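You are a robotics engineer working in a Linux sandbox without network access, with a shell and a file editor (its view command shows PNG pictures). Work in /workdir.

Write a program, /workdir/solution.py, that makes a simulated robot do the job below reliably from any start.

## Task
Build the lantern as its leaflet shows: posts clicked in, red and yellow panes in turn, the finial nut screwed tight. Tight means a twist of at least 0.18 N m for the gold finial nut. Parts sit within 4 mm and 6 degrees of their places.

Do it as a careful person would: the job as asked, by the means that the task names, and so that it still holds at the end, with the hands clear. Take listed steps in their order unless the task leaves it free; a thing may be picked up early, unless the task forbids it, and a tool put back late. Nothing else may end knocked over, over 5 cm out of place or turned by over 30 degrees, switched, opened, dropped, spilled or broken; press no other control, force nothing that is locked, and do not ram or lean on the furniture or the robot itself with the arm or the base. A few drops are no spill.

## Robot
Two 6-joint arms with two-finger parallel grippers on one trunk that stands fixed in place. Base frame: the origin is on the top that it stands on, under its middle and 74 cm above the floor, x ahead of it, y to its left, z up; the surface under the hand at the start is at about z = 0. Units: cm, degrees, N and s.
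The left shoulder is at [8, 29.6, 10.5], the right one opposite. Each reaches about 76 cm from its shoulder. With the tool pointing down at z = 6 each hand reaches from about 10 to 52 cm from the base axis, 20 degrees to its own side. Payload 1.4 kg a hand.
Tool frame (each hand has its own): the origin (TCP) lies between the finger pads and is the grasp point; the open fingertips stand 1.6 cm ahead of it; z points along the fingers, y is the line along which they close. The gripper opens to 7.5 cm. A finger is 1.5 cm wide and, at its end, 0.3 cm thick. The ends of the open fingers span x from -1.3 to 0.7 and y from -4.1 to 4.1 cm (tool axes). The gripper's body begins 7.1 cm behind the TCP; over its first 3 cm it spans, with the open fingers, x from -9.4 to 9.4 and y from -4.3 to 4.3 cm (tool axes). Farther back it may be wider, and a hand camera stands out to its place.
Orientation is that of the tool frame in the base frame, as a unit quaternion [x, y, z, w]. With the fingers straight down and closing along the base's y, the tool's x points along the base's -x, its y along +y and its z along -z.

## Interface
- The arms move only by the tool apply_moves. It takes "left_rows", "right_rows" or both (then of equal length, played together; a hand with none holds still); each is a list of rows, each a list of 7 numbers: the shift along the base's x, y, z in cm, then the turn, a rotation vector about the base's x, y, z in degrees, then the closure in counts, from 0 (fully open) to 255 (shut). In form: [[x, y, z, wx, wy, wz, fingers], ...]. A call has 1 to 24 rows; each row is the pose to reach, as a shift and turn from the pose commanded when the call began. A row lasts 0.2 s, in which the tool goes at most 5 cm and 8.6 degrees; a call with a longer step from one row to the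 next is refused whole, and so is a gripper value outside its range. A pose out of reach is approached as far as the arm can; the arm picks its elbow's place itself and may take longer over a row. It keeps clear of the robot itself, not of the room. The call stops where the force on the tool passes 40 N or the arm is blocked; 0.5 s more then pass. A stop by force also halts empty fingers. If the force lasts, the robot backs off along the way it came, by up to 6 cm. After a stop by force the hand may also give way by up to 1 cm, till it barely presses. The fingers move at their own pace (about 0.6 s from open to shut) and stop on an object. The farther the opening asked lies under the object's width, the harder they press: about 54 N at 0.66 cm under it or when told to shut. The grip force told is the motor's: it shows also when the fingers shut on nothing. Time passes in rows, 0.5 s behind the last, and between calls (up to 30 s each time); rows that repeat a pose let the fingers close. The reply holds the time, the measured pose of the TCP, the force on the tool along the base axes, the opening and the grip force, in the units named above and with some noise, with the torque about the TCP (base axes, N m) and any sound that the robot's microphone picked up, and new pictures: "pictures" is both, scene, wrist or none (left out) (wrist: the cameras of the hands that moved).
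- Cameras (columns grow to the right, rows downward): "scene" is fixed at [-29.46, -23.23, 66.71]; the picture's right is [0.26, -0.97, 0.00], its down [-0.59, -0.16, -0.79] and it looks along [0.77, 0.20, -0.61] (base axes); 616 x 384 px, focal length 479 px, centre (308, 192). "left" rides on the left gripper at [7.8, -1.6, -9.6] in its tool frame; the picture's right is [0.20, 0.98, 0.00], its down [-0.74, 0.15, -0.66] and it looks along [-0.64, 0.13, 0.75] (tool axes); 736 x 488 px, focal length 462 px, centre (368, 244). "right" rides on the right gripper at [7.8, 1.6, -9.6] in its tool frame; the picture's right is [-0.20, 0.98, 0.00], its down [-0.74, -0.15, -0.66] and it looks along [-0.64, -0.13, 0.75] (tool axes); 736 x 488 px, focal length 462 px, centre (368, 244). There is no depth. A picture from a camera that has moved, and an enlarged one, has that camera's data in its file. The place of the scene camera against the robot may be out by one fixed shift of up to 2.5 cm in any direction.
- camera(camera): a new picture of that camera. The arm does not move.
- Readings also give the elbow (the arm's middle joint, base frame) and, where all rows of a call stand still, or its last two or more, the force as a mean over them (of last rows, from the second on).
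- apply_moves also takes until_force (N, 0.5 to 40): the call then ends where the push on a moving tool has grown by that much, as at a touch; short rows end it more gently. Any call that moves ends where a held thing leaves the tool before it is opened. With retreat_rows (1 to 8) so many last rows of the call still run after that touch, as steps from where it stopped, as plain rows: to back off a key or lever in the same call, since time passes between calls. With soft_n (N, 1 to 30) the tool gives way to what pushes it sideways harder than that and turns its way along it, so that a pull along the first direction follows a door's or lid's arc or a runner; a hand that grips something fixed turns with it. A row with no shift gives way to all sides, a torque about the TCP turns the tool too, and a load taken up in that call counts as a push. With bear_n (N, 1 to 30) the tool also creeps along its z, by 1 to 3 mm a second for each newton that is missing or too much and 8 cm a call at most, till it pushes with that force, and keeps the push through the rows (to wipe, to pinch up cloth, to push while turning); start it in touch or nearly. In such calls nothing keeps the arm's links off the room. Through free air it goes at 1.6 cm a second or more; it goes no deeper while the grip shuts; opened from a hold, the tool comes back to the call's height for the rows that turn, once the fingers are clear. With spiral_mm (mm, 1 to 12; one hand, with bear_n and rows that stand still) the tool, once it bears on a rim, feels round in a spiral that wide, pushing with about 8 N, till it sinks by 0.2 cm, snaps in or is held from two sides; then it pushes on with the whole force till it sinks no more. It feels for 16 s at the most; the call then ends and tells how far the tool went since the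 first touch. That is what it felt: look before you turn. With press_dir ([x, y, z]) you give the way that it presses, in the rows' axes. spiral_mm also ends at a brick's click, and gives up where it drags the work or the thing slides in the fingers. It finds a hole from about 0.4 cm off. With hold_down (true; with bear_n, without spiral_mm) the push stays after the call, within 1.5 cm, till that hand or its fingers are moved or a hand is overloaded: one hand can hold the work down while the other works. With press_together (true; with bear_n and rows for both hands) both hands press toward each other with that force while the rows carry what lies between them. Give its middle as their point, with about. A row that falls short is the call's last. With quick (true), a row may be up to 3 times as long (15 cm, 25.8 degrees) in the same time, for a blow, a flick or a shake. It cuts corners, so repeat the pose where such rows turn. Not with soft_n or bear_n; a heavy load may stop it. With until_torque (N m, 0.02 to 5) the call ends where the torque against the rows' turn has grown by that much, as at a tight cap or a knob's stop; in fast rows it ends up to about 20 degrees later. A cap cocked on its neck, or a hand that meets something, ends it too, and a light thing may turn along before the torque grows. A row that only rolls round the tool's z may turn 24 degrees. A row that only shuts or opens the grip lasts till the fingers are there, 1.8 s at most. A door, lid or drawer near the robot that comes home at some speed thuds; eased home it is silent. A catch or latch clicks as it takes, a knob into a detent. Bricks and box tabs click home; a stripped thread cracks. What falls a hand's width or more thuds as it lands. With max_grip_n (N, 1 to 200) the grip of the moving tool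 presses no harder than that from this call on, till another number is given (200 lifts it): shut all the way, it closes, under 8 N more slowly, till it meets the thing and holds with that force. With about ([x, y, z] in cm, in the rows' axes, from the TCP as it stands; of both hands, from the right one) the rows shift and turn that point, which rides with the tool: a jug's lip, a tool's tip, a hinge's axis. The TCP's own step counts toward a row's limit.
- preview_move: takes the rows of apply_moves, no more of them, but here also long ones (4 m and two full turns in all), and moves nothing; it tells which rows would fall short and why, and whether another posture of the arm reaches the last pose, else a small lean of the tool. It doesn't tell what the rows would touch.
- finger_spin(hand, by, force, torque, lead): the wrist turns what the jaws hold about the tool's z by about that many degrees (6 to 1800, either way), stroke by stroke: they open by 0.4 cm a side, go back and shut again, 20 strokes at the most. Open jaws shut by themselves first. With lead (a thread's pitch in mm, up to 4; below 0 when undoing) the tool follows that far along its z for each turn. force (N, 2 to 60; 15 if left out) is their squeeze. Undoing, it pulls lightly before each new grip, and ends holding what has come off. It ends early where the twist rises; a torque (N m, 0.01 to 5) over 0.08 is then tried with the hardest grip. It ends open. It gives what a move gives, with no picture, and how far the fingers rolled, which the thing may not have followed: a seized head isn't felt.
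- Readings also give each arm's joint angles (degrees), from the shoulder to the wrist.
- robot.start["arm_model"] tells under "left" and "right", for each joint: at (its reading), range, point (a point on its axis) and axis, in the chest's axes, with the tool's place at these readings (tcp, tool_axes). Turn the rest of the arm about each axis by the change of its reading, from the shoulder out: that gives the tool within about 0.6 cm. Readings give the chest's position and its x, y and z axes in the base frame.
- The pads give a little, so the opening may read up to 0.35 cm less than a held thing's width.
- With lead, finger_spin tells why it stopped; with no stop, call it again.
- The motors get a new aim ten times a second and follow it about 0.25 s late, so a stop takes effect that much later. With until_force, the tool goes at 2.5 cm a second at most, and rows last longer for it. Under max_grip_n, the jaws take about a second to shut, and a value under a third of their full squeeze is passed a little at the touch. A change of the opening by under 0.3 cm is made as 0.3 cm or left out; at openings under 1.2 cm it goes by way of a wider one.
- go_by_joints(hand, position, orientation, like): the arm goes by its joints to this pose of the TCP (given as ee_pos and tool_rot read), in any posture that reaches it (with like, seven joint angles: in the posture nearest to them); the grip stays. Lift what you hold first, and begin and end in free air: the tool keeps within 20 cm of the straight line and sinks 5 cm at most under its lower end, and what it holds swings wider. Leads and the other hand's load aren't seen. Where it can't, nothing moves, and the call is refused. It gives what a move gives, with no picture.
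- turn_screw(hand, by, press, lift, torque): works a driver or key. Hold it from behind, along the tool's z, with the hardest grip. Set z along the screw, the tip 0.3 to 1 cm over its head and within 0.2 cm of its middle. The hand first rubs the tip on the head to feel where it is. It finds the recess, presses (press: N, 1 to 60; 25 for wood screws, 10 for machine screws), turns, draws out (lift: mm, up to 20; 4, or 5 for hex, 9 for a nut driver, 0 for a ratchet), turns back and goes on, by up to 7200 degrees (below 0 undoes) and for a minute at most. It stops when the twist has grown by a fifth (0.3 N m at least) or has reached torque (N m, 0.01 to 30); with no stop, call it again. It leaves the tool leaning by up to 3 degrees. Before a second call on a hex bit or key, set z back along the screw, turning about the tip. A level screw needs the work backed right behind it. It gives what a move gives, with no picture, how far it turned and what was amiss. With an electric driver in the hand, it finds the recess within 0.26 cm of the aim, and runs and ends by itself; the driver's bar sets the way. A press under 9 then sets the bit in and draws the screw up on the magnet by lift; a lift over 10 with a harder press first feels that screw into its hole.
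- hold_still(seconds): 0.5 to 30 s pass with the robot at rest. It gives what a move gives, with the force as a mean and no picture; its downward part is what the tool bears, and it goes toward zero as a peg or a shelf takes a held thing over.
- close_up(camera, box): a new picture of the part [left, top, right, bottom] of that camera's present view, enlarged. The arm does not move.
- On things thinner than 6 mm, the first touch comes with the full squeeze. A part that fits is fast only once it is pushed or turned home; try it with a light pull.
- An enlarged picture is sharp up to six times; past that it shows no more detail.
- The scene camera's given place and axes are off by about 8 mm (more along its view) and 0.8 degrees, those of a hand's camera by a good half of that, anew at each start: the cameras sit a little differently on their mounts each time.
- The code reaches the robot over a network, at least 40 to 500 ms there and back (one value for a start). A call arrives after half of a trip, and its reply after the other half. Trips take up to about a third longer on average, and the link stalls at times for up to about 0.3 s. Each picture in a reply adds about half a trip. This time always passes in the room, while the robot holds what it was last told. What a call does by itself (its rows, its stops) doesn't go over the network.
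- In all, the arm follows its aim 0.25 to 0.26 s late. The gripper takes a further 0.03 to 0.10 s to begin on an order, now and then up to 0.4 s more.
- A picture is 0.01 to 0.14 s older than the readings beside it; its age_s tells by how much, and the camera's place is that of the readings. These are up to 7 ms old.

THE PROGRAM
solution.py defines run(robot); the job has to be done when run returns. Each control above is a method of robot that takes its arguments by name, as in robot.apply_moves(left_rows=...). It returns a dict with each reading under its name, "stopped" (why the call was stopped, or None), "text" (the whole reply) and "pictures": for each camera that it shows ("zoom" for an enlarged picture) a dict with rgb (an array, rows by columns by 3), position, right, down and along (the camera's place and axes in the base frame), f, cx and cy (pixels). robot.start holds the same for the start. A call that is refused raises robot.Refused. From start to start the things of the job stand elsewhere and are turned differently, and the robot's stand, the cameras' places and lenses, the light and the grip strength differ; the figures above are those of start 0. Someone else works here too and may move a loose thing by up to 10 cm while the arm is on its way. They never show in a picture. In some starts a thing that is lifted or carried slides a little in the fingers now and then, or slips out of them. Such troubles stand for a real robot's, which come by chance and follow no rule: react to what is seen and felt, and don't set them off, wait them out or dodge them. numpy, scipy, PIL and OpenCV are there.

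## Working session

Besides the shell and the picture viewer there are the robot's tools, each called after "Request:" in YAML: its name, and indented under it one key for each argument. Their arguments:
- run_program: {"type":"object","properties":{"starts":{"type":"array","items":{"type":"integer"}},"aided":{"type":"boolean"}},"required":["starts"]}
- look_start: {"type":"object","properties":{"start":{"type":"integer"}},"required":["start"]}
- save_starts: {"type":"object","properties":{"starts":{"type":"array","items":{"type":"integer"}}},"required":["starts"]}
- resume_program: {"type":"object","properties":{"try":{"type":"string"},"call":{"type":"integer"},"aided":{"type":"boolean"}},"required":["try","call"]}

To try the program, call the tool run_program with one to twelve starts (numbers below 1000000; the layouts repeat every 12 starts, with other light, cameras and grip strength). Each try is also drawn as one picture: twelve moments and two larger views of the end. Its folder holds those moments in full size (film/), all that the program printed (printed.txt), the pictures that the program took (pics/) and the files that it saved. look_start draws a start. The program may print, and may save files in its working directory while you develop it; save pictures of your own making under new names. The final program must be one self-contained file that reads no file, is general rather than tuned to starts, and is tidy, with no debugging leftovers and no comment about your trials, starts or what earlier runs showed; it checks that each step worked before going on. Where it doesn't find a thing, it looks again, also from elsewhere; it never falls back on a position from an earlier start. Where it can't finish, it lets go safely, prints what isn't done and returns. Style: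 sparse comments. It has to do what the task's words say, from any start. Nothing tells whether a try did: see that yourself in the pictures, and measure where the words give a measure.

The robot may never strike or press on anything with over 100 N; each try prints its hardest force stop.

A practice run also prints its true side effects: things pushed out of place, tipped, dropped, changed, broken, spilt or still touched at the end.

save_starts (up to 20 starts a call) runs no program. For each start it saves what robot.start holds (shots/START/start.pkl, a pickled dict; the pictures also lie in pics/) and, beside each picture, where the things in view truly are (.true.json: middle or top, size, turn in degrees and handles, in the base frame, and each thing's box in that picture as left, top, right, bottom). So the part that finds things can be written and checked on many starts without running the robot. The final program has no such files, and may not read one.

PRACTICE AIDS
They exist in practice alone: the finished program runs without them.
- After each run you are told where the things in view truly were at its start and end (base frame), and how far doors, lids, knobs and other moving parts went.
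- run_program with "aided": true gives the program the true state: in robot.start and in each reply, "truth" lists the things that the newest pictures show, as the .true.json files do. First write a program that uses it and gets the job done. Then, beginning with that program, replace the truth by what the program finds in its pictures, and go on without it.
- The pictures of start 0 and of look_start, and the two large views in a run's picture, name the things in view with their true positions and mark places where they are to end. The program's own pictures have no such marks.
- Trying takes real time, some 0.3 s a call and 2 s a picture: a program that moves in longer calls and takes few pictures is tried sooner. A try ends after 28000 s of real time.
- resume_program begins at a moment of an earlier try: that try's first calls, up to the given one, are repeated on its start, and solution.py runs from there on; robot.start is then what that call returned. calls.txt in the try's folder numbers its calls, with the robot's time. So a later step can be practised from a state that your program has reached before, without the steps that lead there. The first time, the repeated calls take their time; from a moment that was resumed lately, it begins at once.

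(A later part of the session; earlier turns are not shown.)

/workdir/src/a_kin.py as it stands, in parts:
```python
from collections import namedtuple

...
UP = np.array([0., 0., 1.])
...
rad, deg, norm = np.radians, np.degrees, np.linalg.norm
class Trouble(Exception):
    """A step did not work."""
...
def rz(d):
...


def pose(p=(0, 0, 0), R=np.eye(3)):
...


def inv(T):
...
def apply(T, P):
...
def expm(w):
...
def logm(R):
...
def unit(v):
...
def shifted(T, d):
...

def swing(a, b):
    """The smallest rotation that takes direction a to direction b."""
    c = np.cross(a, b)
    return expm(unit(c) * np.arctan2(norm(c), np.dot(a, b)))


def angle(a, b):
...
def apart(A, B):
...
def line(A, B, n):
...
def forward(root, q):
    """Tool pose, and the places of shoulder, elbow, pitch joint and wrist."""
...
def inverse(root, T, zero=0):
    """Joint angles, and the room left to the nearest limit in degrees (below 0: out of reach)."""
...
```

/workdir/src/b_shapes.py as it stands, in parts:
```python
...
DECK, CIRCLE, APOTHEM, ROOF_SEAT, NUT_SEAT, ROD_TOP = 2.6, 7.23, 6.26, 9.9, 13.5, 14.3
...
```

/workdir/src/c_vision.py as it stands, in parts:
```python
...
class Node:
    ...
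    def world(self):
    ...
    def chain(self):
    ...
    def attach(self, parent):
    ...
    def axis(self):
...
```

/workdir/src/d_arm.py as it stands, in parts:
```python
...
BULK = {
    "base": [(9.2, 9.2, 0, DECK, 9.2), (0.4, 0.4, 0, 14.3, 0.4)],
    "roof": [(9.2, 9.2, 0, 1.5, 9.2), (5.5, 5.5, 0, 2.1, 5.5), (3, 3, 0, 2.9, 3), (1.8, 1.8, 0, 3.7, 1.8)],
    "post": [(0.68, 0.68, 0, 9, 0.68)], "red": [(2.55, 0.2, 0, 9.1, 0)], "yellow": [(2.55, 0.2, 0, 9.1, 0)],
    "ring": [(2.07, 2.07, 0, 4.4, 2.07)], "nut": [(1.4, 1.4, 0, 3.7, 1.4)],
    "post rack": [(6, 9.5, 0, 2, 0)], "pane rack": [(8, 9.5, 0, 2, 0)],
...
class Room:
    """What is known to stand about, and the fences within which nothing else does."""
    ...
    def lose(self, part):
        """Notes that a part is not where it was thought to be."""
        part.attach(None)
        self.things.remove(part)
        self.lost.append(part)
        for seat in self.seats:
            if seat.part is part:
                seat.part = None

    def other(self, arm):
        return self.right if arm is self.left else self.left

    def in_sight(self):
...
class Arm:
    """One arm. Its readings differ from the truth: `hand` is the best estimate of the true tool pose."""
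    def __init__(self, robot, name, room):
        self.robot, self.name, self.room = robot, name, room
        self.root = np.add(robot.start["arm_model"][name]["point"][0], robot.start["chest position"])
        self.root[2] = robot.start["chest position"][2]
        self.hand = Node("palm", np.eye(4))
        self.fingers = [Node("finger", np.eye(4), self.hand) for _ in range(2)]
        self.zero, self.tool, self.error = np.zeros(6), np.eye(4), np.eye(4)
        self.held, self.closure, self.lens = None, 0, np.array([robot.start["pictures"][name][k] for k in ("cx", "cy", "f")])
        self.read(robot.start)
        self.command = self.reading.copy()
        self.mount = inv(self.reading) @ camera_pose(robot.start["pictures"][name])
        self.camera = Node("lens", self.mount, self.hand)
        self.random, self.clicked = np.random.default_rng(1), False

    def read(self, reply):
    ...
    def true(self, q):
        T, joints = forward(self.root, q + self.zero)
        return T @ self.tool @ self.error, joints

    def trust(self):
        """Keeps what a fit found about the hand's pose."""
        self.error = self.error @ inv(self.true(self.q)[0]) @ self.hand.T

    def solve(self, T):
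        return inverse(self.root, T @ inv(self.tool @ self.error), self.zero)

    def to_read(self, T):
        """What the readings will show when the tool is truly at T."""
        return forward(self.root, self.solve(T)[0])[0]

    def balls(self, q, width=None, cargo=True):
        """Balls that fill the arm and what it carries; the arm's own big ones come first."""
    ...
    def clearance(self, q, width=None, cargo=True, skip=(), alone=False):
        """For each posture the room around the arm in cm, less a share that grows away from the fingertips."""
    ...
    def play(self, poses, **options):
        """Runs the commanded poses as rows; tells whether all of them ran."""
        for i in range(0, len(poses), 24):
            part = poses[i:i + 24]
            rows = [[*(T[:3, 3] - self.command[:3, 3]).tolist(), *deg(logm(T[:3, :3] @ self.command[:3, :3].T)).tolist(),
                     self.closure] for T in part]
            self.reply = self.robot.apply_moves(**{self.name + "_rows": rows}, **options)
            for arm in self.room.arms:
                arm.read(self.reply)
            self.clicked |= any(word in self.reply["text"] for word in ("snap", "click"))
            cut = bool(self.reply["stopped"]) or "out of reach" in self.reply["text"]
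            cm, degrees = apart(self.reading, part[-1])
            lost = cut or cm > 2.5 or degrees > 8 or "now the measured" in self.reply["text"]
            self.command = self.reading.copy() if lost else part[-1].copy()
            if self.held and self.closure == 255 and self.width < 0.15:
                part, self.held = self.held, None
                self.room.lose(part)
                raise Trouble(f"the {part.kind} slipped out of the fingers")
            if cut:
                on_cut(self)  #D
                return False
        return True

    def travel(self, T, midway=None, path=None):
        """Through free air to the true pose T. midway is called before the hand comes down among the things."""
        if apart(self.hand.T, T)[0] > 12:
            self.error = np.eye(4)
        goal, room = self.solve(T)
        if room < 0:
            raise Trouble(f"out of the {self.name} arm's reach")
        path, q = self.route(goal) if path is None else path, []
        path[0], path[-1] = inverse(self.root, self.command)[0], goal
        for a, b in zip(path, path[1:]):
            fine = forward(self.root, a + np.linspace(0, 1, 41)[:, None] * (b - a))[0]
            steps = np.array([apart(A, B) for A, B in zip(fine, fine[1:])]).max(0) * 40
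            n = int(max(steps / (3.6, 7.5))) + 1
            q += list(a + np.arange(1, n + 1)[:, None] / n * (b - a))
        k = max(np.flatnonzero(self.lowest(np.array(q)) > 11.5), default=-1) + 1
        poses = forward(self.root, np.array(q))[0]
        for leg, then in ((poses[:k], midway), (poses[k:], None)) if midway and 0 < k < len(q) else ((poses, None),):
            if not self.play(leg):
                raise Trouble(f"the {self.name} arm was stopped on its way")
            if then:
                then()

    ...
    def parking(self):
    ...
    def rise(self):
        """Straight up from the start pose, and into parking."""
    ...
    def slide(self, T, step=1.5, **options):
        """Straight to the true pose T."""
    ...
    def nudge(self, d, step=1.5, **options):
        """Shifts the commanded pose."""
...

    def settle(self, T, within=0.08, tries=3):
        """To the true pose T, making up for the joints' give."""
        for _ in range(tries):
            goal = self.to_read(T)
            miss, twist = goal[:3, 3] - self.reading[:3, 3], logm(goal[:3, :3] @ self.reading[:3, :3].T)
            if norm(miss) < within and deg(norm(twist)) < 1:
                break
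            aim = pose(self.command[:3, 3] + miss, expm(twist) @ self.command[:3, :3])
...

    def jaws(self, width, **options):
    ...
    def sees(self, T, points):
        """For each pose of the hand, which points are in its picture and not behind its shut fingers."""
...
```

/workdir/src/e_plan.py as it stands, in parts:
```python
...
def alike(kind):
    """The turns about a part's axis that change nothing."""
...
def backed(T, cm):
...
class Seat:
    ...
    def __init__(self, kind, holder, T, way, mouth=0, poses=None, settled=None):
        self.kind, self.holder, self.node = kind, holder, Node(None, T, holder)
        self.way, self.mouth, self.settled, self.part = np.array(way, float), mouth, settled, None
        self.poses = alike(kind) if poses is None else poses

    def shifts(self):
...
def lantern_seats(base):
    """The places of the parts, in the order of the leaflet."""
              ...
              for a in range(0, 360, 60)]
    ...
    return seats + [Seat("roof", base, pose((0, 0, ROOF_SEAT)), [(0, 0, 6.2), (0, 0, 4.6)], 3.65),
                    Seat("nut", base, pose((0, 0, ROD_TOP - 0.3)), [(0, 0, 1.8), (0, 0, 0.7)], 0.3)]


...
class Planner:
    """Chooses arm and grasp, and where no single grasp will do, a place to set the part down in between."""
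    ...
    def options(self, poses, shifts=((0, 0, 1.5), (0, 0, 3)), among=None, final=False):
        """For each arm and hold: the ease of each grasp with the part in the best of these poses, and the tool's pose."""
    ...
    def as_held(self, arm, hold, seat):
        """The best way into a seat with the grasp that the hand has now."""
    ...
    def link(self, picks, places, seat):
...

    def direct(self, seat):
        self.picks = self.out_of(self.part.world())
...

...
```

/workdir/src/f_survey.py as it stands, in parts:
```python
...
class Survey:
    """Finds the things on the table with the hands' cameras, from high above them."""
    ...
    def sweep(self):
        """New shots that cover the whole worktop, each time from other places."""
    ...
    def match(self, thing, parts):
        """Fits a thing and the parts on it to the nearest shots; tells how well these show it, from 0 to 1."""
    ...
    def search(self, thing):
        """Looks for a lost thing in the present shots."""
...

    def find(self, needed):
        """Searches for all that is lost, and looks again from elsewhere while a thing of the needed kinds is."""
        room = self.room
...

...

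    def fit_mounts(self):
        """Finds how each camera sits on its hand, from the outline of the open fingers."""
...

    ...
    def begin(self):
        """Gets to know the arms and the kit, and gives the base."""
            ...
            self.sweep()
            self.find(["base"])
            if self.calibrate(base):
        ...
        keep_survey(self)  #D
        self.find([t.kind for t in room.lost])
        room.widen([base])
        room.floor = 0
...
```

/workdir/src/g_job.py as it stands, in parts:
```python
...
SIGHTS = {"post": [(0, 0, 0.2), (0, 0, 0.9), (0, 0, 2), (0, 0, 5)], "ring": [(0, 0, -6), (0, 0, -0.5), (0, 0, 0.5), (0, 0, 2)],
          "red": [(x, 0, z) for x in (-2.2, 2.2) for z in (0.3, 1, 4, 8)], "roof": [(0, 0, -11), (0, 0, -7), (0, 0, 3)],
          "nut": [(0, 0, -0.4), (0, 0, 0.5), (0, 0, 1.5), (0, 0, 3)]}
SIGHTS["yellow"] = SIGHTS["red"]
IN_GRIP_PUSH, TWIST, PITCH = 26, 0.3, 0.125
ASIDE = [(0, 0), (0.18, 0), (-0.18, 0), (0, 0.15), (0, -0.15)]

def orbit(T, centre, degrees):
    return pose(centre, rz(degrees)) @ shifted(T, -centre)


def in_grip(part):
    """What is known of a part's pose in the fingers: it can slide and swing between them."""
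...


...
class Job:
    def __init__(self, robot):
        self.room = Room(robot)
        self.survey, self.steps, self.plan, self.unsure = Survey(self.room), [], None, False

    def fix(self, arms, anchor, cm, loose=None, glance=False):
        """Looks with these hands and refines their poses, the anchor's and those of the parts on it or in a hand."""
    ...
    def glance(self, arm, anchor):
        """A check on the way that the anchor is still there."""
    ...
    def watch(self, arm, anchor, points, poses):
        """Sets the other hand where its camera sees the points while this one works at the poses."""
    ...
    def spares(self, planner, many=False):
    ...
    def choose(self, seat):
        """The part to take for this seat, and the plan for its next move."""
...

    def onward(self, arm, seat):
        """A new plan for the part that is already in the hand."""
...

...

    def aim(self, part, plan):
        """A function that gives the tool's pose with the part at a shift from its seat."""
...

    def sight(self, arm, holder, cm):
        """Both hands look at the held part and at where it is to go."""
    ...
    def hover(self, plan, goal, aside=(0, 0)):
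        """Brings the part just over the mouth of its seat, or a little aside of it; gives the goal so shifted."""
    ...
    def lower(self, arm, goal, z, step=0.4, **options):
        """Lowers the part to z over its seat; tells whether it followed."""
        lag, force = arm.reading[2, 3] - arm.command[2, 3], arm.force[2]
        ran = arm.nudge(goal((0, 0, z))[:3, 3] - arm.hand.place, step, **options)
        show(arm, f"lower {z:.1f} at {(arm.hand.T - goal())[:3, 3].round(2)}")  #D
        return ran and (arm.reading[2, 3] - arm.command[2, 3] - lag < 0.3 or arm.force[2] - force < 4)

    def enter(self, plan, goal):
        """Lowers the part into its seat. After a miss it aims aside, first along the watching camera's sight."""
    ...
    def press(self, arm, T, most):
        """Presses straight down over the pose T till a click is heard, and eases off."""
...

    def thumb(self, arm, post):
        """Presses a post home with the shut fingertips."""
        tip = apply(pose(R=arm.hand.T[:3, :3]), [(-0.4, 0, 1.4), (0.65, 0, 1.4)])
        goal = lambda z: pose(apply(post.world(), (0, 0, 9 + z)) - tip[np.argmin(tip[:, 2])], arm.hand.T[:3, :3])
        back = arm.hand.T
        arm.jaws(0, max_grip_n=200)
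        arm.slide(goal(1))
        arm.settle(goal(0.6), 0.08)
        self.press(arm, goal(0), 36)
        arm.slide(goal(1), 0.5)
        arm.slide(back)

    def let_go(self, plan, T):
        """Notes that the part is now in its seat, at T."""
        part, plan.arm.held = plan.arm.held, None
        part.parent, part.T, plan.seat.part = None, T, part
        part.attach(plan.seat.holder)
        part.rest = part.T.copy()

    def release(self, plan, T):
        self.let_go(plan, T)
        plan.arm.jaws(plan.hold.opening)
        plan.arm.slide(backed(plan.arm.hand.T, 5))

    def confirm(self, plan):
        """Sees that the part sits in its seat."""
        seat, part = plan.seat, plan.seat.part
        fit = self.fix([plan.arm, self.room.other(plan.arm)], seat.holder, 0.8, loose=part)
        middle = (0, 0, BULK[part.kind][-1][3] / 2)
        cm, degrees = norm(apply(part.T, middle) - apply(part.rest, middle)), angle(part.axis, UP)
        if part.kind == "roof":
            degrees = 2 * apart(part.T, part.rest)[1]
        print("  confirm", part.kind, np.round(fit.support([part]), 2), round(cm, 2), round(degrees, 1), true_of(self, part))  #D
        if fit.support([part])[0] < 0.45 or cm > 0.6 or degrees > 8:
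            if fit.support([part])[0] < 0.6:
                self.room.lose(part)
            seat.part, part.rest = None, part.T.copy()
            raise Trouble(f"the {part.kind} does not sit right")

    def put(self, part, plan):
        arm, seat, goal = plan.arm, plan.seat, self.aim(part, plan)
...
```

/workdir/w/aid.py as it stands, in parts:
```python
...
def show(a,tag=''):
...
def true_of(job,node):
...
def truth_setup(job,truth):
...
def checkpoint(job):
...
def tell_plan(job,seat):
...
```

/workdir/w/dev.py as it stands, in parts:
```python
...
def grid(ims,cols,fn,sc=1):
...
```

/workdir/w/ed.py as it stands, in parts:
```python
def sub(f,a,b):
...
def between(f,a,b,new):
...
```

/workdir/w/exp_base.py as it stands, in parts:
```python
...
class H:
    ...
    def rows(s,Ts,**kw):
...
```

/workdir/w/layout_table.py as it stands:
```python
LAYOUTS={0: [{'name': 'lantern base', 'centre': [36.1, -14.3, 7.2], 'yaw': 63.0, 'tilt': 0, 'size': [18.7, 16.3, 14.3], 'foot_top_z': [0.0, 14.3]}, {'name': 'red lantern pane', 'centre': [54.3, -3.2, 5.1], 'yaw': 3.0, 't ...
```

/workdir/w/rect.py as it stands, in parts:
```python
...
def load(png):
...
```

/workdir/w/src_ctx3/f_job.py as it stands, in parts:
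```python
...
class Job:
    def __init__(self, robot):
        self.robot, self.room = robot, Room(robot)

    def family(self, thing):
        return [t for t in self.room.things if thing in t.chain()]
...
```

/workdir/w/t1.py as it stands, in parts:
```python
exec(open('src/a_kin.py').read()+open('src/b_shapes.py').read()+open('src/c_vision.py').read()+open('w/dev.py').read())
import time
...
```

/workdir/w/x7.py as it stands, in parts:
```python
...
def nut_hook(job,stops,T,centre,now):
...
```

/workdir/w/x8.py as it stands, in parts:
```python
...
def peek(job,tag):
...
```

View /workdir/w/a.png

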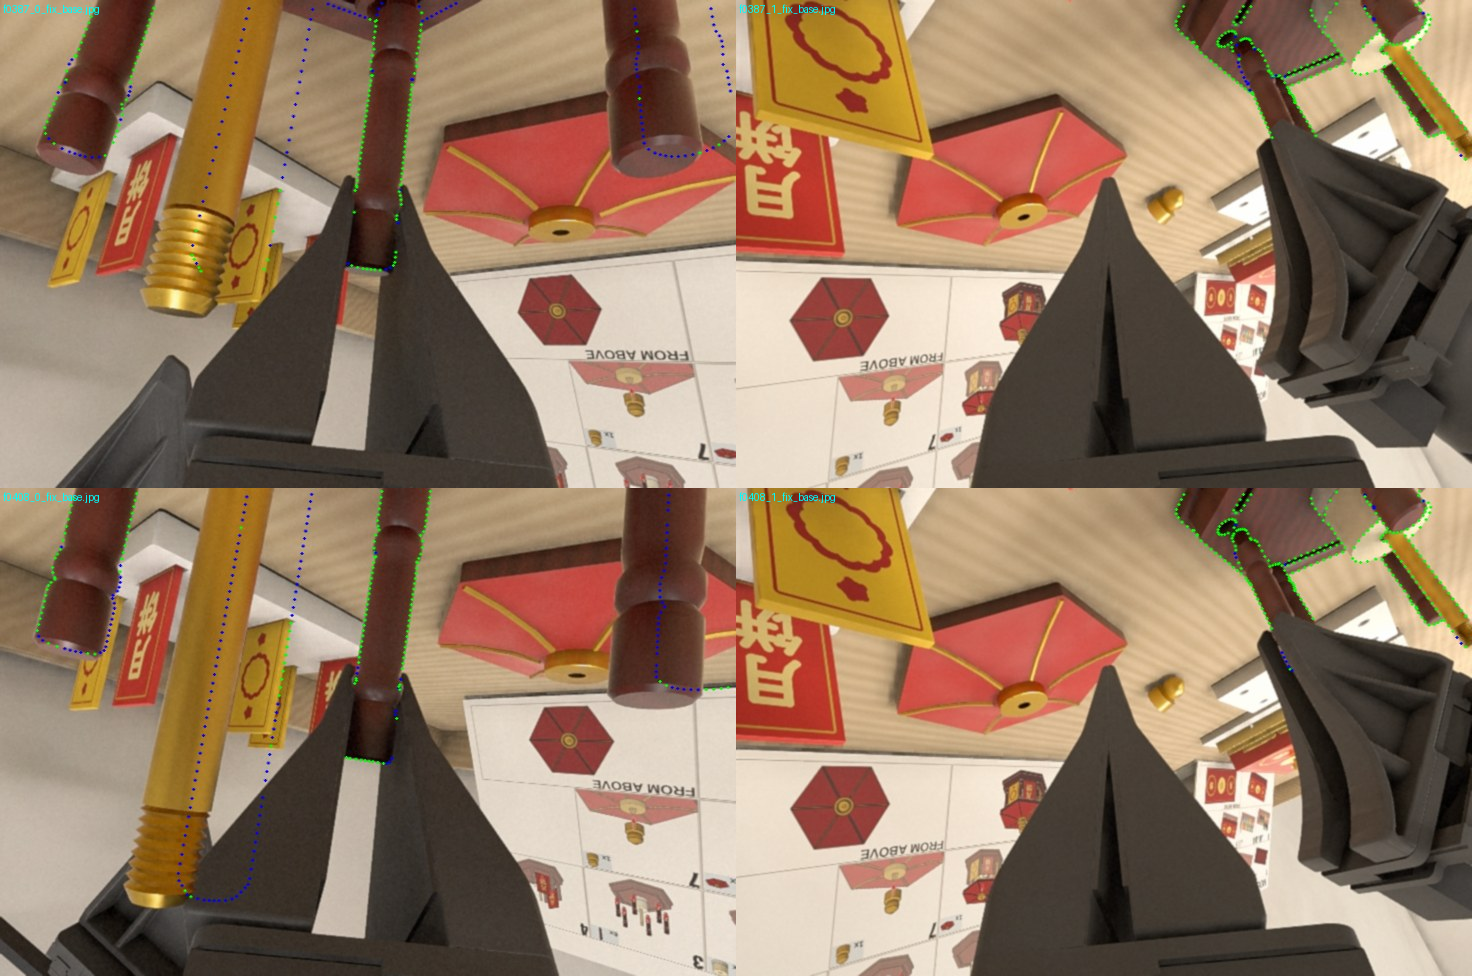

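```bash
cd /workdir && cat > w/e1.py <<'E'
exec(open('/workdir/w/ed.py').read())
# world-frame error
sub('src/a_kin.py','''def swing(a, b):
    """The smallest rotation that takes direction a to direction b."""
    c = np.cross(a, b)
    return expm(unit(c) * np.arctan2(norm(c), np.dot(a, b)))
''','''def orbit(T, centre, degrees):
    """The pose turned about an upright axis."""
    return pose(centre, rz(degrees)) @ shifted(T, -centre)
''')
sub('src/d_arm.py','''        T, joints = forward(self.root, q + self.zero)
        return T @ self.tool @ self.error, joints

    def trust(self):
        """Keeps what a fit found about the hand's pose."""
        self.error = self.error @ inv(self.true(self.q)[0]) @ self.hand.T

    def solve(self, T):
        return inverse(self.root, T @ inv(self.tool @ self.error), self.zero)
''','''        T, joints = forward(self.root, q + self.zero)
        T = T @ self.tool
        return pose(T[..., :3, 3] + self.shift, self.skew @ T[..., :3, :3]), joints

    def trust(self):
        """Keeps what a fit found about the hand's pose."""
        T = self.true(self.q)[0]
        self.shift = self.shift + self.hand.place - T[:3, 3]
        self.skew = expm(logm(self.hand.T[:3, :3] @ T[:3, :3].T @ self.skew))

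    def solve(self, T):
        return inverse(self.root, pose(T[..., :3, 3] - self.shift, self.skew.T @ T[..., :3, :3]) @ inv(self.tool), self.zero)
''')
sub('src/d_arm.py','self.zero, self.tool, self.error = np.zeros(6), np.eye(4), np.eye(4)','self.zero, self.tool, self.shift, self.skew = np.zeros(6), np.eye(4), np.zeros(3), np.eye(3)')
sub('src/d_arm.py','            self.error = np.eye(4)\n','            self.shift, self.skew = np.zeros(3), np.eye(3)\n')
sub('src/d_arm.py','if self.held and self.closure == 255 and self.width < 0.15:','if self.held and self.closure == 255 and self.width < self.span / 2:')
sub('src/d_arm.py','''        self.held, self.closure, self.lens = None, 0, np.array([robot.start["pictures"][name][k] for k in ("cx", "cy", "f")])
''','''        self.held, self.span, self.closure = None, 0, 0
        self.lens = np.array([robot.start["pictures"][name][k] for k in ("cx", "cy", "f")])
''')
sub('src/d_arm.py','''        self.lost.append(part)
        for seat in self.seats:
            if seat.part is part:
                seat.part = None
''','''        self.lost.append(part)
        self.unseat(part)

    def unseat(self, part):
        for seat in self.seats:
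            if seat.part is part:
                seat.part = None
''')
sub('src/d_arm.py','''    def settle(self''','''    def swing(self, T, centre, degrees, **options):
        """Round an upright axis, to the true pose T turned by so many degrees."""
        angles = np.linspace(self.turned(T), degrees, int(abs(degrees - self.turned(T)) / 7) + 2)[1:]
        return self.play(self.to_read(orbit(T, centre, angles)), **options)

    def turned(self, T):
        return deg(logm(self.hand.T[:3, :3] @ T[:3, :3].T)[2])

    def lag(self):
        """How much higher the tool stands than it is told to."""
        return self.reading[2, 3] - self.command[2, 3]

    def settle(self''')
sub('src/e_plan.py','''        self.way, self.mouth, self.settled, self.part = np.array(way, float), mouth, settled, None
''','''        self.way, self.mouth, self.settled = np.array(way, float), mouth, settled
        self.part, self.loose = None, False
''')
sub('src/e_plan.py','[(0, 0, 1.8), (0, 0, 0.7)], 0.3)]','[(0, 0, 2.2), (0, 0, 0.9)], 0.3)]')
sub('src/e_plan.py','''    def direct(self, seat):''','''    def in_place(self, seat):
        """The best grasp of the part as it sits in its seat."""
        picks = self.options(self.part.world() @ alike(self.part.kind), [(0, 0, 1)], final=True)
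        return self.link(picks, picks, seat)

    def direct(self, seat):''')
between('src/g_job.py','def orbit(','def in_grip(','')
between('src/g_job.py','    def onward(','    def aim(','''    def onward(self, arm, seats):
        """A new plan for the part that is already in the hand: into one of these seats, or else a spare one."""
        planner = Planner(self.room, arm.held)
        for seats in (seats, self.spares(planner), self.spares(planner, True)):
            plans = [planner.as_held(arm, self.plan.hold, s) for s in seats if not s.part]
            if plans and max(plan.score for plan in plans) > -np.inf:
                return max(plans, key=lambda plan: plan.score)
        raise Trouble(f"no place to bring the {arm.held.kind} to")

    def approach(self, part, plan):
        """Brings the open hand before the part; gives the tool's pose for the grasp, in the part's frame."""
        arm, anchor, grasp = plan.arm, part.chain()[-1], inv(part.world()) @ plan.pick
        self.park(self.room.other(arm))
        arm.jaws(plan.hold.opening)
        arm.travel(backed(plan.pick, 5), self.glance(arm, anchor))
        self.fix([arm], anchor, 1.2)
        return grasp

    def grasp(self, part, plan):
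        arm, hold, grasp = plan.arm, plan.hold, self.approach(part, plan)
        try:
            if not arm.slide(backed(part.world() @ grasp, 1.5)):
                raise Trouble(f"the hand was stopped near the {part.kind}")
            arm.settle(backed(part.world() @ grasp, 1.5), 0.15, 1)
            seen = self.fix([arm], part.chain()[-1], 0.5).support([part])[0]
            arm.settle(part.world() @ grasp, 0.1, 3)
            arm.jaws(0, max_grip_n=hold.grip)
            show(arm, "closed")  #D
            if not max(hold.width - 0.5, 0.15) < arm.width < hold.width + 0.4:
                if seen < 0.4:
                    self.room.lose(part)
                raise Trouble(f"the fingers did not get the {part.kind}")
        except Trouble:
            self.withdraw(plan)
            raise

    def take(self, part, plan):
        arm = plan.arm
        self.grasp(part, plan)
        self.room.unseat(part)
        part.attach(arm.hand)
        part.T[1, 3] -= apply(part.T, (0, 0, plan.hold.height))[1]
        arm.held, arm.span = part, arm.width
        arm.nudge((0, 0, 3), 0.7)

    def withdraw(self, plan):
        plan.arm.jaws(plan.hold.opening)
        plan.arm.slide(backed(plan.arm.hand.T, 5))

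''')
sub('src/g_job.py','''        lag, force = arm.reading[2, 3] - arm.command[2, 3], arm.force[2]
''','''        lag, force = arm.lag(), arm.force[2]
''')
sub('src/g_job.py','(arm.reading[2, 3] - arm.command[2, 3] - lag < 0.3 or','(arm.lag() - lag < 0.3 or')
between('src/g_job.py','    def thumb(','XXXX' and None,'''    def thumb(self, arm, post):
        """Presses a post home with the shut fingertips."""
        back = arm.hand.T
        tip = apply(pose(R=back[:3, :3]), [(-0.4, 0, 1.4), (0.65, 0, 1.4)])
        goal = lambda z: pose(apply(post.world(), (0, 0, 9 + z)) - tip[np.argmin(tip[:, 2])], back[:3, :3])
        arm.jaws(0, max_grip_n=200)
        arm.slide(goal(1.2))
        arm.settle(goal(0.6), 0.08)
        arm.clicked = False
        self.press(arm, goal(0), THUMB_PUSH)
        arm.slide(goal(1.2), 0.5)
        arm.slide(back)

    def let_go(self, plan, T, loose=False):
        """Notes that the part is now in its seat, at T."""
        part, plan.arm.held = plan.arm.held, None
        part.parent, part.T, plan.seat.part, plan.seat.loose = None, T, part, loose
        part.attach(plan.seat.holder)
        part.rest = part.T.copy()

    def confirm(self, plan):
        """Sees that the part sits in its seat."""
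        seat, part = plan.seat, plan.seat.part
        fit = self.fix([plan.arm, self.room.other(plan.arm)], seat.holder, 0.8, loose=part)
        middle = (0, 0, BULK[part.kind][-1][3] / 2)
        cm, degrees = norm(apply(part.T, middle) - apply(part.rest, middle)), angle(part.axis, UP)
        if part.kind == "roof":
            degrees = 2 * apart(part.T, part.rest)[1]
        print("  confirm", part.kind, np.round(fit.support([part]), 2), round(cm, 2), round(degrees, 1), true_of(self, part))  #D
        if fit.support([part])[0] < 0.45 or cm > 0.6 or degrees > 8:
            if fit.support([part])[0] < 0.6:
                self.room.lose(part)
            seat.part, part.rest = None, part.T.copy()
            raise Trouble(f"the {part.kind} does not sit right")

    def put(self, part, plan):
        arm, seat, goal = plan.arm, plan.seat, self.aim(part, plan)
        self.park(self.room.other(arm))
        arm.travel(goal(seat.shifts()[0]), seat.holder and self.glance(arm, seat.holder))
        if not seat.holder:
            arm.slide(goal(seat.shifts()[-1]))
            self.lower(arm, goal, -0.15, 0.3)
            self.let_go(plan, goal() @ part.T if seat.settled is None else seat.node.world() @ seat.settled)
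            return self.withdraw(plan)
        points = apply(seat.node.world(), np.array(SIGHTS[part.kind]) + (0, 0, seat.mouth))
        turns = [orbit(goal(), seat.node.place, a) for a in (30, -30, -FIRST_TURN) if part.kind == "nut"]
        self.watch(arm, seat.holder, points, [backed(goal(), 5), *turns, goal(), *map(goal, seat.shifts())])
        self.sight(arm, seat.holder, 1.2)
        clicks = part.kind == "post" and seat.holder is self.base
        try:
            for d in seat.shifts()[:-1]:
                arm.settle(goal(d), 0.2, 2)
            if part.kind == "nut":
                return self.thread(plan, goal)
            home = self.enter(plan, goal)
            if clicks:
                self.press(arm, home, IN_GRIP_PUSH)
        except Trouble:
            if arm.held:
                for d in seat.shifts()[::-1]:
                    arm.slide(goal(d), 0.8)
            raise
        self.let_go(plan, goal() @ part.T, clicks and not arm.clicked)
        self.withdraw(plan)
        self.confirm(plan)

    def touch(self, arm, goal):
        """Lowers the nut till it bears on the rod; gives the tool's pose there."""
        lag, height = arm.lag(), lambda: (arm.hand.T - goal())[2, 3]
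        for _ in range(14):
            arm.settle(goal((0, 0, height() - 0.15)), 0, 1)
            show(arm, f"touch {(arm.hand.T - goal())[:3, 3].round(2)}")  #D
            if arm.lag() - lag > 0.3 or height() < -0.2:
                break
        return goal((0, 0, height()))

    def stroke_ends(self, arm, T, centre):
        """How far the hand can turn from the pose T about the rod, clockwise and back."""
        q, room = arm.solve(orbit(T, centre, np.arange(-130, 131, 5)))
        ok = (room > 5) & (np.abs(q[:, 4]) < 1.2) & (arm.clearance(q, 4.6, False, self.room.family(self.base)) > 0.5)
        on, back = (5 * np.argmin(np.r_[side, False]) for side in (ok[25::-1], ok[27:]))
        on = min(on, max(65, 130 - back))
        return -on, min(back, 130 - on)

    def thread(self, plan, goal):
        """Starts the nut on the rod, and tries with a light pull whether it has caught."""
        arm, nut = plan.arm, plan.arm.held
        for aside in ASIDE:
            aimed = self.hover(plan, goal, aside)
            arm.nudge((0, 0, 0.4))
            free, T = arm.lag(), self.touch(arm, aimed)
            centre = (T @ nut.T)[:3, 3]
            end, start = self.stroke_ends(arm, T, centre)
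            end = max(end, -FIRST_TURN)
            arm.swing(shifted(T, -0.2 * UP), centre, end, until_torque=TWIST)
            show(arm, f"first turn {end} {start} free {free:.2f}")  #D
            arm.slide(shifted(orbit(T, centre, end), 0.5 * UP))
            show(arm, "pull")  #D
            peek(self, "pulled")  #D
            caught = arm.lag() < free - 0.17
            arm.slide(orbit(T, centre, end))
            if caught:
                self.let_go(plan, orbit(T, centre, end) @ nut.T, True)
                return self.screw(plan, orbit(T, centre, end))
            arm.swing(T, centre, min(start, 30))
            arm.slide(shifted(arm.hand.T, 0.8 * UP))
            arm.swing(shifted(T, 0.8 * UP), centre, 0)
        raise Trouble("the nut does not catch on the thread")

    def screw(self, plan, T):
        """Screws the nut down in strokes from the tool pose T, till the twist has twice stopped the hand."""
        arm, seat, nut = plan.arm, plan.seat, plan.seat.part
        centre, top, turned, stops = nut.place, nut.T[2, 3], 0, 0
        arm.jaws(plan.hold.opening)
        try:
            self.room.other(arm).park()
            end, start = self.stroke_ends(arm, T, centre)
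            print("  strokes", end, start, centre)  #D
            while stops < 2:
                if turned > 10 * 360 or start - end < 40:
                    raise Trouble("the nut does not come tight")
                nut.T[2, 3] = nut.rest[2, 3] = max(top - turned / 360 * PITCH, NUT_SEAT)
                level = shifted(T, (max(nut.T[2, 3], min(top, NUT_SEAT + 0.35)) - top) * UP)
                arm.swing(level, centre, start)
                arm.settle(orbit(level, centre, start), 0.1, 1)
                arm.jaws(0, max_grip_n=plan.hold.grip)
                if not 2.1 < arm.width < 3.1:
                    raise Trouble("the nut is not between the fingers")
                arm.swing(shifted(level, -0.1 * UP), centre, end, until_torque=TWIST)
                stroke = max(start - arm.turned(T), 1)
                show(arm, f"turn {stroke:.0f} {turned:.0f}")  #D
                turned += stroke
                stops = stops + 1 if "torque grew" in arm.reply["text"] and (not stops or stroke < 30) else 0
                nut_hook(self, stops, T, centre, turned)  #D
                arm.jaws(plan.hold.opening)
        finally:
            self.withdraw(plan)
        nut.T[2, 3] = nut.rest[2, 3] = NUT_SEAT
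        seat.loose = False
        self.confirm(plan)

    def secure(self, seat):
        """Comes back to a post that has not clicked, or to a nut that is not tight."""
        part = seat.part
        self.plan = plan = Planner(self.room, part).in_place(seat)
        if plan.score == -np.inf:
            raise Trouble(f"no way to get at the {part.kind}")
        if part.kind == "nut":
            self.grasp(part, plan)
            return self.screw(plan, plan.arm.hand.T)
        self.approach(part, plan)
        for _ in range(2):
            self.thumb(plan.arm, part)
            seat.loose = not plan.arm.clicked
            self.confirm(plan)
            if not seat.loose:
                return
        print("A post was pressed hard, but no click was heard.")
        seat.loose = False

    def park(self, *arms):
        """Parks these arms; if one finds no way, the other arm makes room first."""
        for arm in arms:
            try:
                arm.park()
            except Trouble:
                self.room.other(arm).park()
                arm.park()

    def open_seats(self):
        return [seat for seat in self.steps if not seat.part or seat.loose]

    def advance(self, seat):
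        """One move toward filling this seat."""
        part = self.plan and self.plan.arm.held
        if part:
            self.plan = self.onward(self.plan.arm, [seat] if self.plan.hold.final and part.kind == seat.kind else [])
        elif seat.part:
            return self.secure(seat)
        else:
            part, self.plan = self.choose(seat)
            tell_plan(self, seat)  #D
            self.take(part, self.plan)
        self.put(part, self.plan)

    def build(self):
        """Goes through the leaflet. After a setback, and at the end, it looks everything over."""
        if not self.steps:  #D
          pass  #D
        self.base = self.base or self.survey.begin()
        self.steps = self.steps or lantern_seats(self.base)
        self.room.seats += [s for s in self.steps if s not in self.room.seats]
        moves, unsure = Counter(), False
        while unsure or self.open_seats():
            seat = (self.open_seats() or self.steps)[0]
            moves[seat] += 1
            if moves[seat] > 12:
                raise Trouble(f"too many setbacks with the {seat.kind}")
            try:
                if unsure:
                    self.park(*self.room.arms)
                    self.survey.review()
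                    unsure = False
                else:
                    checkpoint(self)  #D
                    self.advance(seat)
                    unsure = not self.open_seats()
            except (Trouble, ValueError, self.robot.Refused) as trouble:
                traceback.print_exc() if not isinstance(trouble, Trouble) else 0  #D
                print("Setback:", trouble)
                unsure = True

    def leave(self):
        """Sets down what a hand still holds, and takes the hands clear."""
        for _ in range(3):
            try:
                if self.plan and self.plan.arm.held:
                    self.plan = self.onward(self.plan.arm, [])
                    self.put(self.plan.arm.held, self.plan)
                return self.park(*self.room.arms)
            except (Trouble, ValueError, self.robot.Refused) as trouble:
                print("Setback:", trouble)
''')
sub('src/g_job.py','''        if not self.steps:  #D
          pass  #D
''','')
sub('src/g_job.py','''        self.room = Room(robot)
        self.survey, self.steps, self.plan, self.unsure = Survey(self.room), [], None, False
''','''        self.robot, self.room = robot, Room(robot)
        self.survey, self.base, self.steps, self.plan = Survey(self.room), None, [], None
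''')
sub('src/g_job.py','IN_GRIP_PUSH, TWIST, PITCH = 26, 0.3, 0.125','IN_GRIP_PUSH, THUMB_PUSH, TWIST, PITCH, FIRST_TURN = 26, 40, 0.3, 0.125, 60')
sub('src/a_kin.py','from collections import namedtuple','from collections import Counter, namedtuple')
between('src/f_survey.py','    def find(','    def fit_mounts(','''    def find(self):
        """Searches for all that is lost, and looks again from elsewhere while something still is."""
        room = self.room
        for again in range(4):
            if again and room.lost:
                self.sweep()
            for thing in sorted((t for t in room.lost if t.parent is None), key=lambda t: -BULK[t.kind][0][1]):
                self.search(thing)
        if any(t.kind == "base" for t in room.lost):
            raise Trouble("the base is nowhere to be seen")

    def review(self):
        """Checks that everything is where it was, and finds what is not."""
        room = self.room
        self.sweep()
        for thing in [t for t in room.things if t.parent is None]:
            family, old = room.family(thing), thing.T
            support = self.match(thing, [t for t in family if t is not thing])
            print("  review", thing.kind, round(support, 2), np.round(apart(old, thing.T), 1), [p.kind for p in self.absent])  #D
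            if support < 0.65:
                thing.T = old
                room.things = [t for t in room.things if t not in family]
                room.lost += family
            else:
                for part in self.absent:
                    room.lose(part)
        self.find()

''')
sub('src/f_survey.py','self.find(["base"])','self.find()')
sub('src/f_survey.py','self.find([t.kind for t in room.lost])\n','''self.find()
        if room.lost:
            raise Trouble(f"the {room.lost[0].kind} is nowhere to be seen")
''')
E
python3 w/e1.py && grep -n "swing(" src/*.py w/aid.py | head -20
```

```text
src/d_arm.py:306:    def swing(self, T, centre, degrees, **options):
src/g_job.py:328:            arm.swing(shifted(T, -0.2 * UP), centre, end, until_torque=TWIST)
src/g_job.py:338:            arm.swing(T, centre, min(start, 30))
src/g_job.py:340:            arm.swing(shifted(T, 0.8 * UP), centre, 0)
src/g_job.py:357:                arm.swing(level, centre, start)
src/g_job.py:362:                arm.swing(shifted(level, -0.1 * UP), centre, end, until_torque=TWIST)
```

```bash
cd /workdir && cat > w/t33.py <<'E'
# dry run with a perfect robot and no vision
exec(open('w/lib.py').read())
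import sys;exec(open('w/layout_table.py').read())
class Done(Exception): pass
class Sim(Fake):
    def __init__(s,start):
        s.start=start;s.last={k:v for k,v in start.items() if k!='pictures'};s.n=0;s.t=0;s.truth=None;s.offline=1;s.pics=0;s.strokes=0
    def apply_moves(s,left_rows=None,right_rows=None,**o):
        name='left' if left_rows else 'right';rows=np.array(left_rows or right_rows);s.n+=1;s.t+=.2*len(rows)+.8;r=s.last=dict(s.last,stopped=None,text='',time=s.t)
        R0=Rotation.from_quat(r[name+'_tool_rot']).as_matrix();P=pose(np.array(r[name+'_ee_pos'])+rows[:,:3],expm(rad(rows[:,3:6]))@R0)
        A=np.r_[pose(r[name+'_ee_pos'],R0)[None],P];st=np.array([apart(a,b) for a,b in zip(A,A[1:])]).max(0)
        assert st[0]<5 and st[1]<8.6,st
        arm=getattr(s.job.room,name);room=inverse(arm.root,P)[1]
        if room.min()<-1.5: print('  REACH',name,room.min().round(1),traceback.extract_stack()[-4].name,traceback.extract_stack()[-3].name)
        r[name+'_ee_pos']=P[-1,:3,3];r[name+'_tool_rot']=Rotation.from_matrix(P[-1,:3,:3]).as_quat()
        w=7.5*(1-rows[-1,6]/255)
        if rows[-1,6]==255 and 'max_grip_n' in o and s.job.plan: w=s.job.plan.hold.width
        elif rows[-1,6]==255: w=r[name+'_width'] if arm.closure==255 and getattr(arm,'was',0)==255 else 0
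        arm.was=rows[-1,6];r[name+'_width']=w
        if traceback.extract_stack()[-4].name=='press': r['text']='heard: snap'
        if 'until_torque' in o:
            s.strokes+=1
            if s.strokes>3: r['text']='the torque grew';r['stopped']='x';r[name+'_ee_pos']=P[0,:3,3];r[name+'_tool_rot']=Rotation.from_matrix(P[0,:3,:3]).as_quat()
        return r
class Good:
    def support(s,*a): return 1,100
Job.fix=lambda *a,**k:Good();show=peek=nut_hook=checkpoint=on_cut=lambda *a:0;true_of=lambda *a:0
Survey.review=lambda s:0
_lag=Arm.lag
Arm.lag=lambda a:-1 if traceback.extract_stack()[-2].line.startswith('caught') else _lag(a)
_p=print
def print(*a,**k):
    if not str(a[0]).startswith(('  miss','  confirm')): _p(*a,**k)
def setup(s):
    d=pickle.load(open(f'shots/{s}/start.pkl','rb'));r=Sim(d);TAP[:]=[r];job=r.job=Job(r)
    for a in job.room.arms: a.rise()
    truth_setup(job,LAYOUTS[s%12]);return job
if __name__=='__main__':
  for s in map(int,sys.argv[1:]):
    print('== layout',s);t0=time.time()
    try: job=setup(s);job.build()
    except Exception: traceback.print_exc(file=sys.stdout)
    print('cpu',round(time.time()-t0),'calls',job.robot.n,'t',round(job.robot.t),flush=True)
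E
python3 w/t33.py 4 2>&1 | cut -c1-150
```

```text
== layout 4
RING  [ 23.4 -10.6   2.6] 4.6 left lean 45.0 45.0
  watch 7 [(1.0, 2.5, array([ 0.25,  0.9 , -0.35]), 0.6)]
POST  [22.9 -3.4  1.4] 13.1 left lean 10.0 10.0
  watch 16 [(1.0, 2.1, array([ 0.86,  0.34, -0.38]), 0.88)]
POST  [16.9 -7.4  1.4] 13.1 left lean 10.0 10.0
  watch 5 [(1.0, 2.3, array([ 0.69,  0.58, -0.44]), 0.81)]
POST  [ 17.4 -14.6   1.4] 12.2 left lean 20.0 20.0
  watch 0 []
Setback: no place for the right hand to look from
  watch 0 []
Setback: no place for the right hand to look from
  watch 0 []
Setback: no place for the right hand to look from
  watch 0 []
Setback: no place for the right hand to look from
  watch 0 []
Setback: no place for the right hand to look from
  watch 0 []
Setback: no place for the right hand to look from
Traceback (most recent call last):
  File "/workdir/w/t33.py", line 41, in <module>
    try: job=setup(s);job.build()
                      ~~~~~~~~~^^
  File "<string>", line 1818, in build
Trouble: too many setbacks with the post
cpu 10 calls 81 t 180
```

```bash
cd /workdir && cat > w/t34.py <<'E'
__name__='x';exec(open('w/t33.py').read())
import sys
def watch(self, arm, anchor, points, poses):
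    other,here=self.room.other(arm),arm.q;t=time.time()
    q=rad(other.random.uniform((-140,-70,35,-40,-65,-110),(140,70,168,82,65,110),(100000,6)))
    T=other.true(q)[0];mid=points.mean(0);d=norm((T@other.camera.T)[:,:3,3]-mid,axis=1)
    ok=other.sees(T,mid[None])[:,0]&(d>18)&(d<55)&(T[:,2,3]>2)&(T[:,2,2]<0.1);n1=ok.sum();T,q=T[ok],q[ok]
    g0=other.clearance(q,alone=True);ok=g0>2;T,q=T[ok],q[ok]
    gap=np.full(len(q),9.)
    for p in arm.solve(np.array(poses))[0]:
        arm.put(p);gap=np.minimum(gap,other.clearance(q))
    pk=other.clearance(other.solve(other.parking())[0][None])
    arm.put(here)
    print('   joint',other.name,n1,len(q),(gap>1.5).sum(),(gap>.5).sum(),'park',pk,round(time.time()-t,1))
    for i in np.argsort(-gap)[:2]: print('       ',gap[i].round(1),deg(q[i]).round(),T[i,:3,3],T[i,:3,2])
Job.watch=watch
job=setup(int(sys.argv[1]))
job.build()
E
python3 w/t34.py 4 2>&1 | cut -c1-150 | head -40
```

```text
RING  [ 23.4 -10.6   2.6] 4.6 left lean 45.0 45.0
   joint right 657 66 26 29 park [2.88] 0.2
        3.9 [  1.  -5. 104.  76.  47. -68.] [ 30.91 -20.27  16.93] [ 0.05  0.73 -0.68]
        3.8 [ -7.  -7. 110.  72.  44. -62.] [ 30.46 -24.22  14.82] [ 0.14  0.68 -0.72]
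POST  [22.9 -3.4  1.4] 13.1 left lean 10.0 10.0
   joint right 1317 184 24 29 park [2.88] 0.3
        3.9 [-15.   1. 104.  75.  61.  86.] [ 36.77 -21.09  24.9 ] [ 0.23  0.84 -0.49]
        3.9 [ 13.   5.  97.  65.   3. -86.] [ 40.42 -25.85  14.09] [ 0.21  0.1  -0.97]
POST  [16.9 -7.4  1.4] 13.1 left lean 10.0 10.0
   joint right 997 102 13 15 park [2.88] 0.3
        3.7 [ -9.  -9. 104.  69.  64.  99.] [ 34.49 -17.43  30.21] [ 0.26  0.87 -0.42]
        3.3 [-12. -14. 112.  80.  44.  78.] [ 29.19 -19.97  22.36] [ 0.17  0.68 -0.71]
POST  [ 17.4 -14.6   1.4] 12.2 left lean 20.0 20.0
   joint right 720 51 2 4 park [-0.11] 0.2
        2.2 [ 34. -30.  68.  82.  41.  93.] [ 10.19 -10.19  47.99] [ 0.18  0.91 -0.38]
        2.1 [ -4. -11. 101.  69.  52. 103.] [ 34.59 -16.04  29.53] [ 0.27  0.78 -0.57]
POST  [ 23.9 -17.8   1.4] 10.9 right lean 35.0 35.0
   joint left 1734 389 339 352 park [2.88] 0.5
        3.9 [-41.  -0.  87.  72.  -6.  43.] [30.92 10.13 20.69] [ 0.21 -0.31 -0.93]
        3.9 [-35.  -1. 125.   7. -53. -84.] [25.64 -3.36 18.18] [-0.1  -0.91 -0.4 ]
POST  [ 29.9 -13.8   1.4] 11.8 left lean 25.0 25.0
   joint right 1238 167 20 26 park [1.94] 0.3
        3.4 [ -2.  10.  91.  62.  18. -99.] [ 45.91 -30.56  14.39] [ 0.29  0.3  -0.91]
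        3.3 [-18.   4. 110.  81.  35.  -2.] [ 26.86 -26.88  13.11] [-0.02  0.61 -0.79]
POST  [29.4 -6.6  1.4] 12.8 left lean 15.0 15.0
   joint right 1357 233 34 42 park [2.88] 0.4
        3.9 [-18.   1.  73.  76.  48. 106.] [ 41.99 -25.54  36.98] [ 0.55  0.6  -0.58]
        3.8 [  10.    6.   67.   73.   -9. -100.] [ 46.35 -29.8   30.88] [ 0.57 -0.06 -0.82]
RED  [19.9 -5.4  1.1] 11.7 right lean 20.0 20.0
   joint left 1470 258 106 120 park [2.88] 0.4
        3.9 [-12.  -0.  89.  57. -60. -98.] [35.17  6.58 34.  ] [ 0.09 -0.91 -0.41]
        3.9 [-33.  -1.  76.  75.  17.  84.] [39.8  19.04 29.26] [ 0.55 -0.01 -0.84]
RED  [ 20.7 -16.2   1.1] 10.3 right lean 10.0 10.0
   joint left 1672 329 245 256 park [2.88] 0.5
        3.9 [-25.   0. 121.  24. -65. -82.] [27.55  1.34 20.21] [-0.16 -0.92 -0.35]
        3.9 [ -60.    1.   47.   78.    1. -104.] [20.76 -3.75 44.93] [ 0.42 -0.7  -0.58]
RED  [ 29.6 -10.2   1.1] 5.7 right lean 5.0 5.0
   joint left 1696 428 198 221 park [2.88] 0.6
        3.9 [-16.   0.  88.  57. -32.  90.] [43.14 13.97 23.7 ] [ 0.32 -0.64 -0.7 ]
        3.9 [-12.   1. 111.  61. -36.  36.] [30.39 16.8  10.91] [-0.02 -0.6  -0.8 ]
```

```bash
cd /workdir && cat > w/t35.py <<'E'
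__name__='x';exec(open('w/t33.py').read())
d=pickle.load(open('shots/4/start.pkl','rb'));job=Job(Sim(d));ims=[]
for a in job.room.arms:
    im=np.array(d['pictures'][a.name]['rgb']).copy()
    for w,c in((7.5,(0,255,0)),(0,(255,0,255))):
        P,r=a.balls(a.q[None],w);C=apply(inv(a.camera.world()),P[0]);m=np.zeros(im.shape[:2],np.uint8)
        for X,k in zip(C,r):
            if X[2]>k+1: cv2.circle(m,tuple((a.lens[:2]+a.lens[2]*X[:2]/X[2]).astype(int).tolist()),int(a.lens[2]*(k+.3)/X[2]),255,-1)
        cv2.drawContours(im,cv2.findContours(m,cv2.RETR_LIST,cv2.CHAIN_APPROX_NONE)[0],-1,c,1)
    ims.append(im)
grid(ims,2,'w/a.png')
E
python3 w/t35.py
```

```text
(no output)
```

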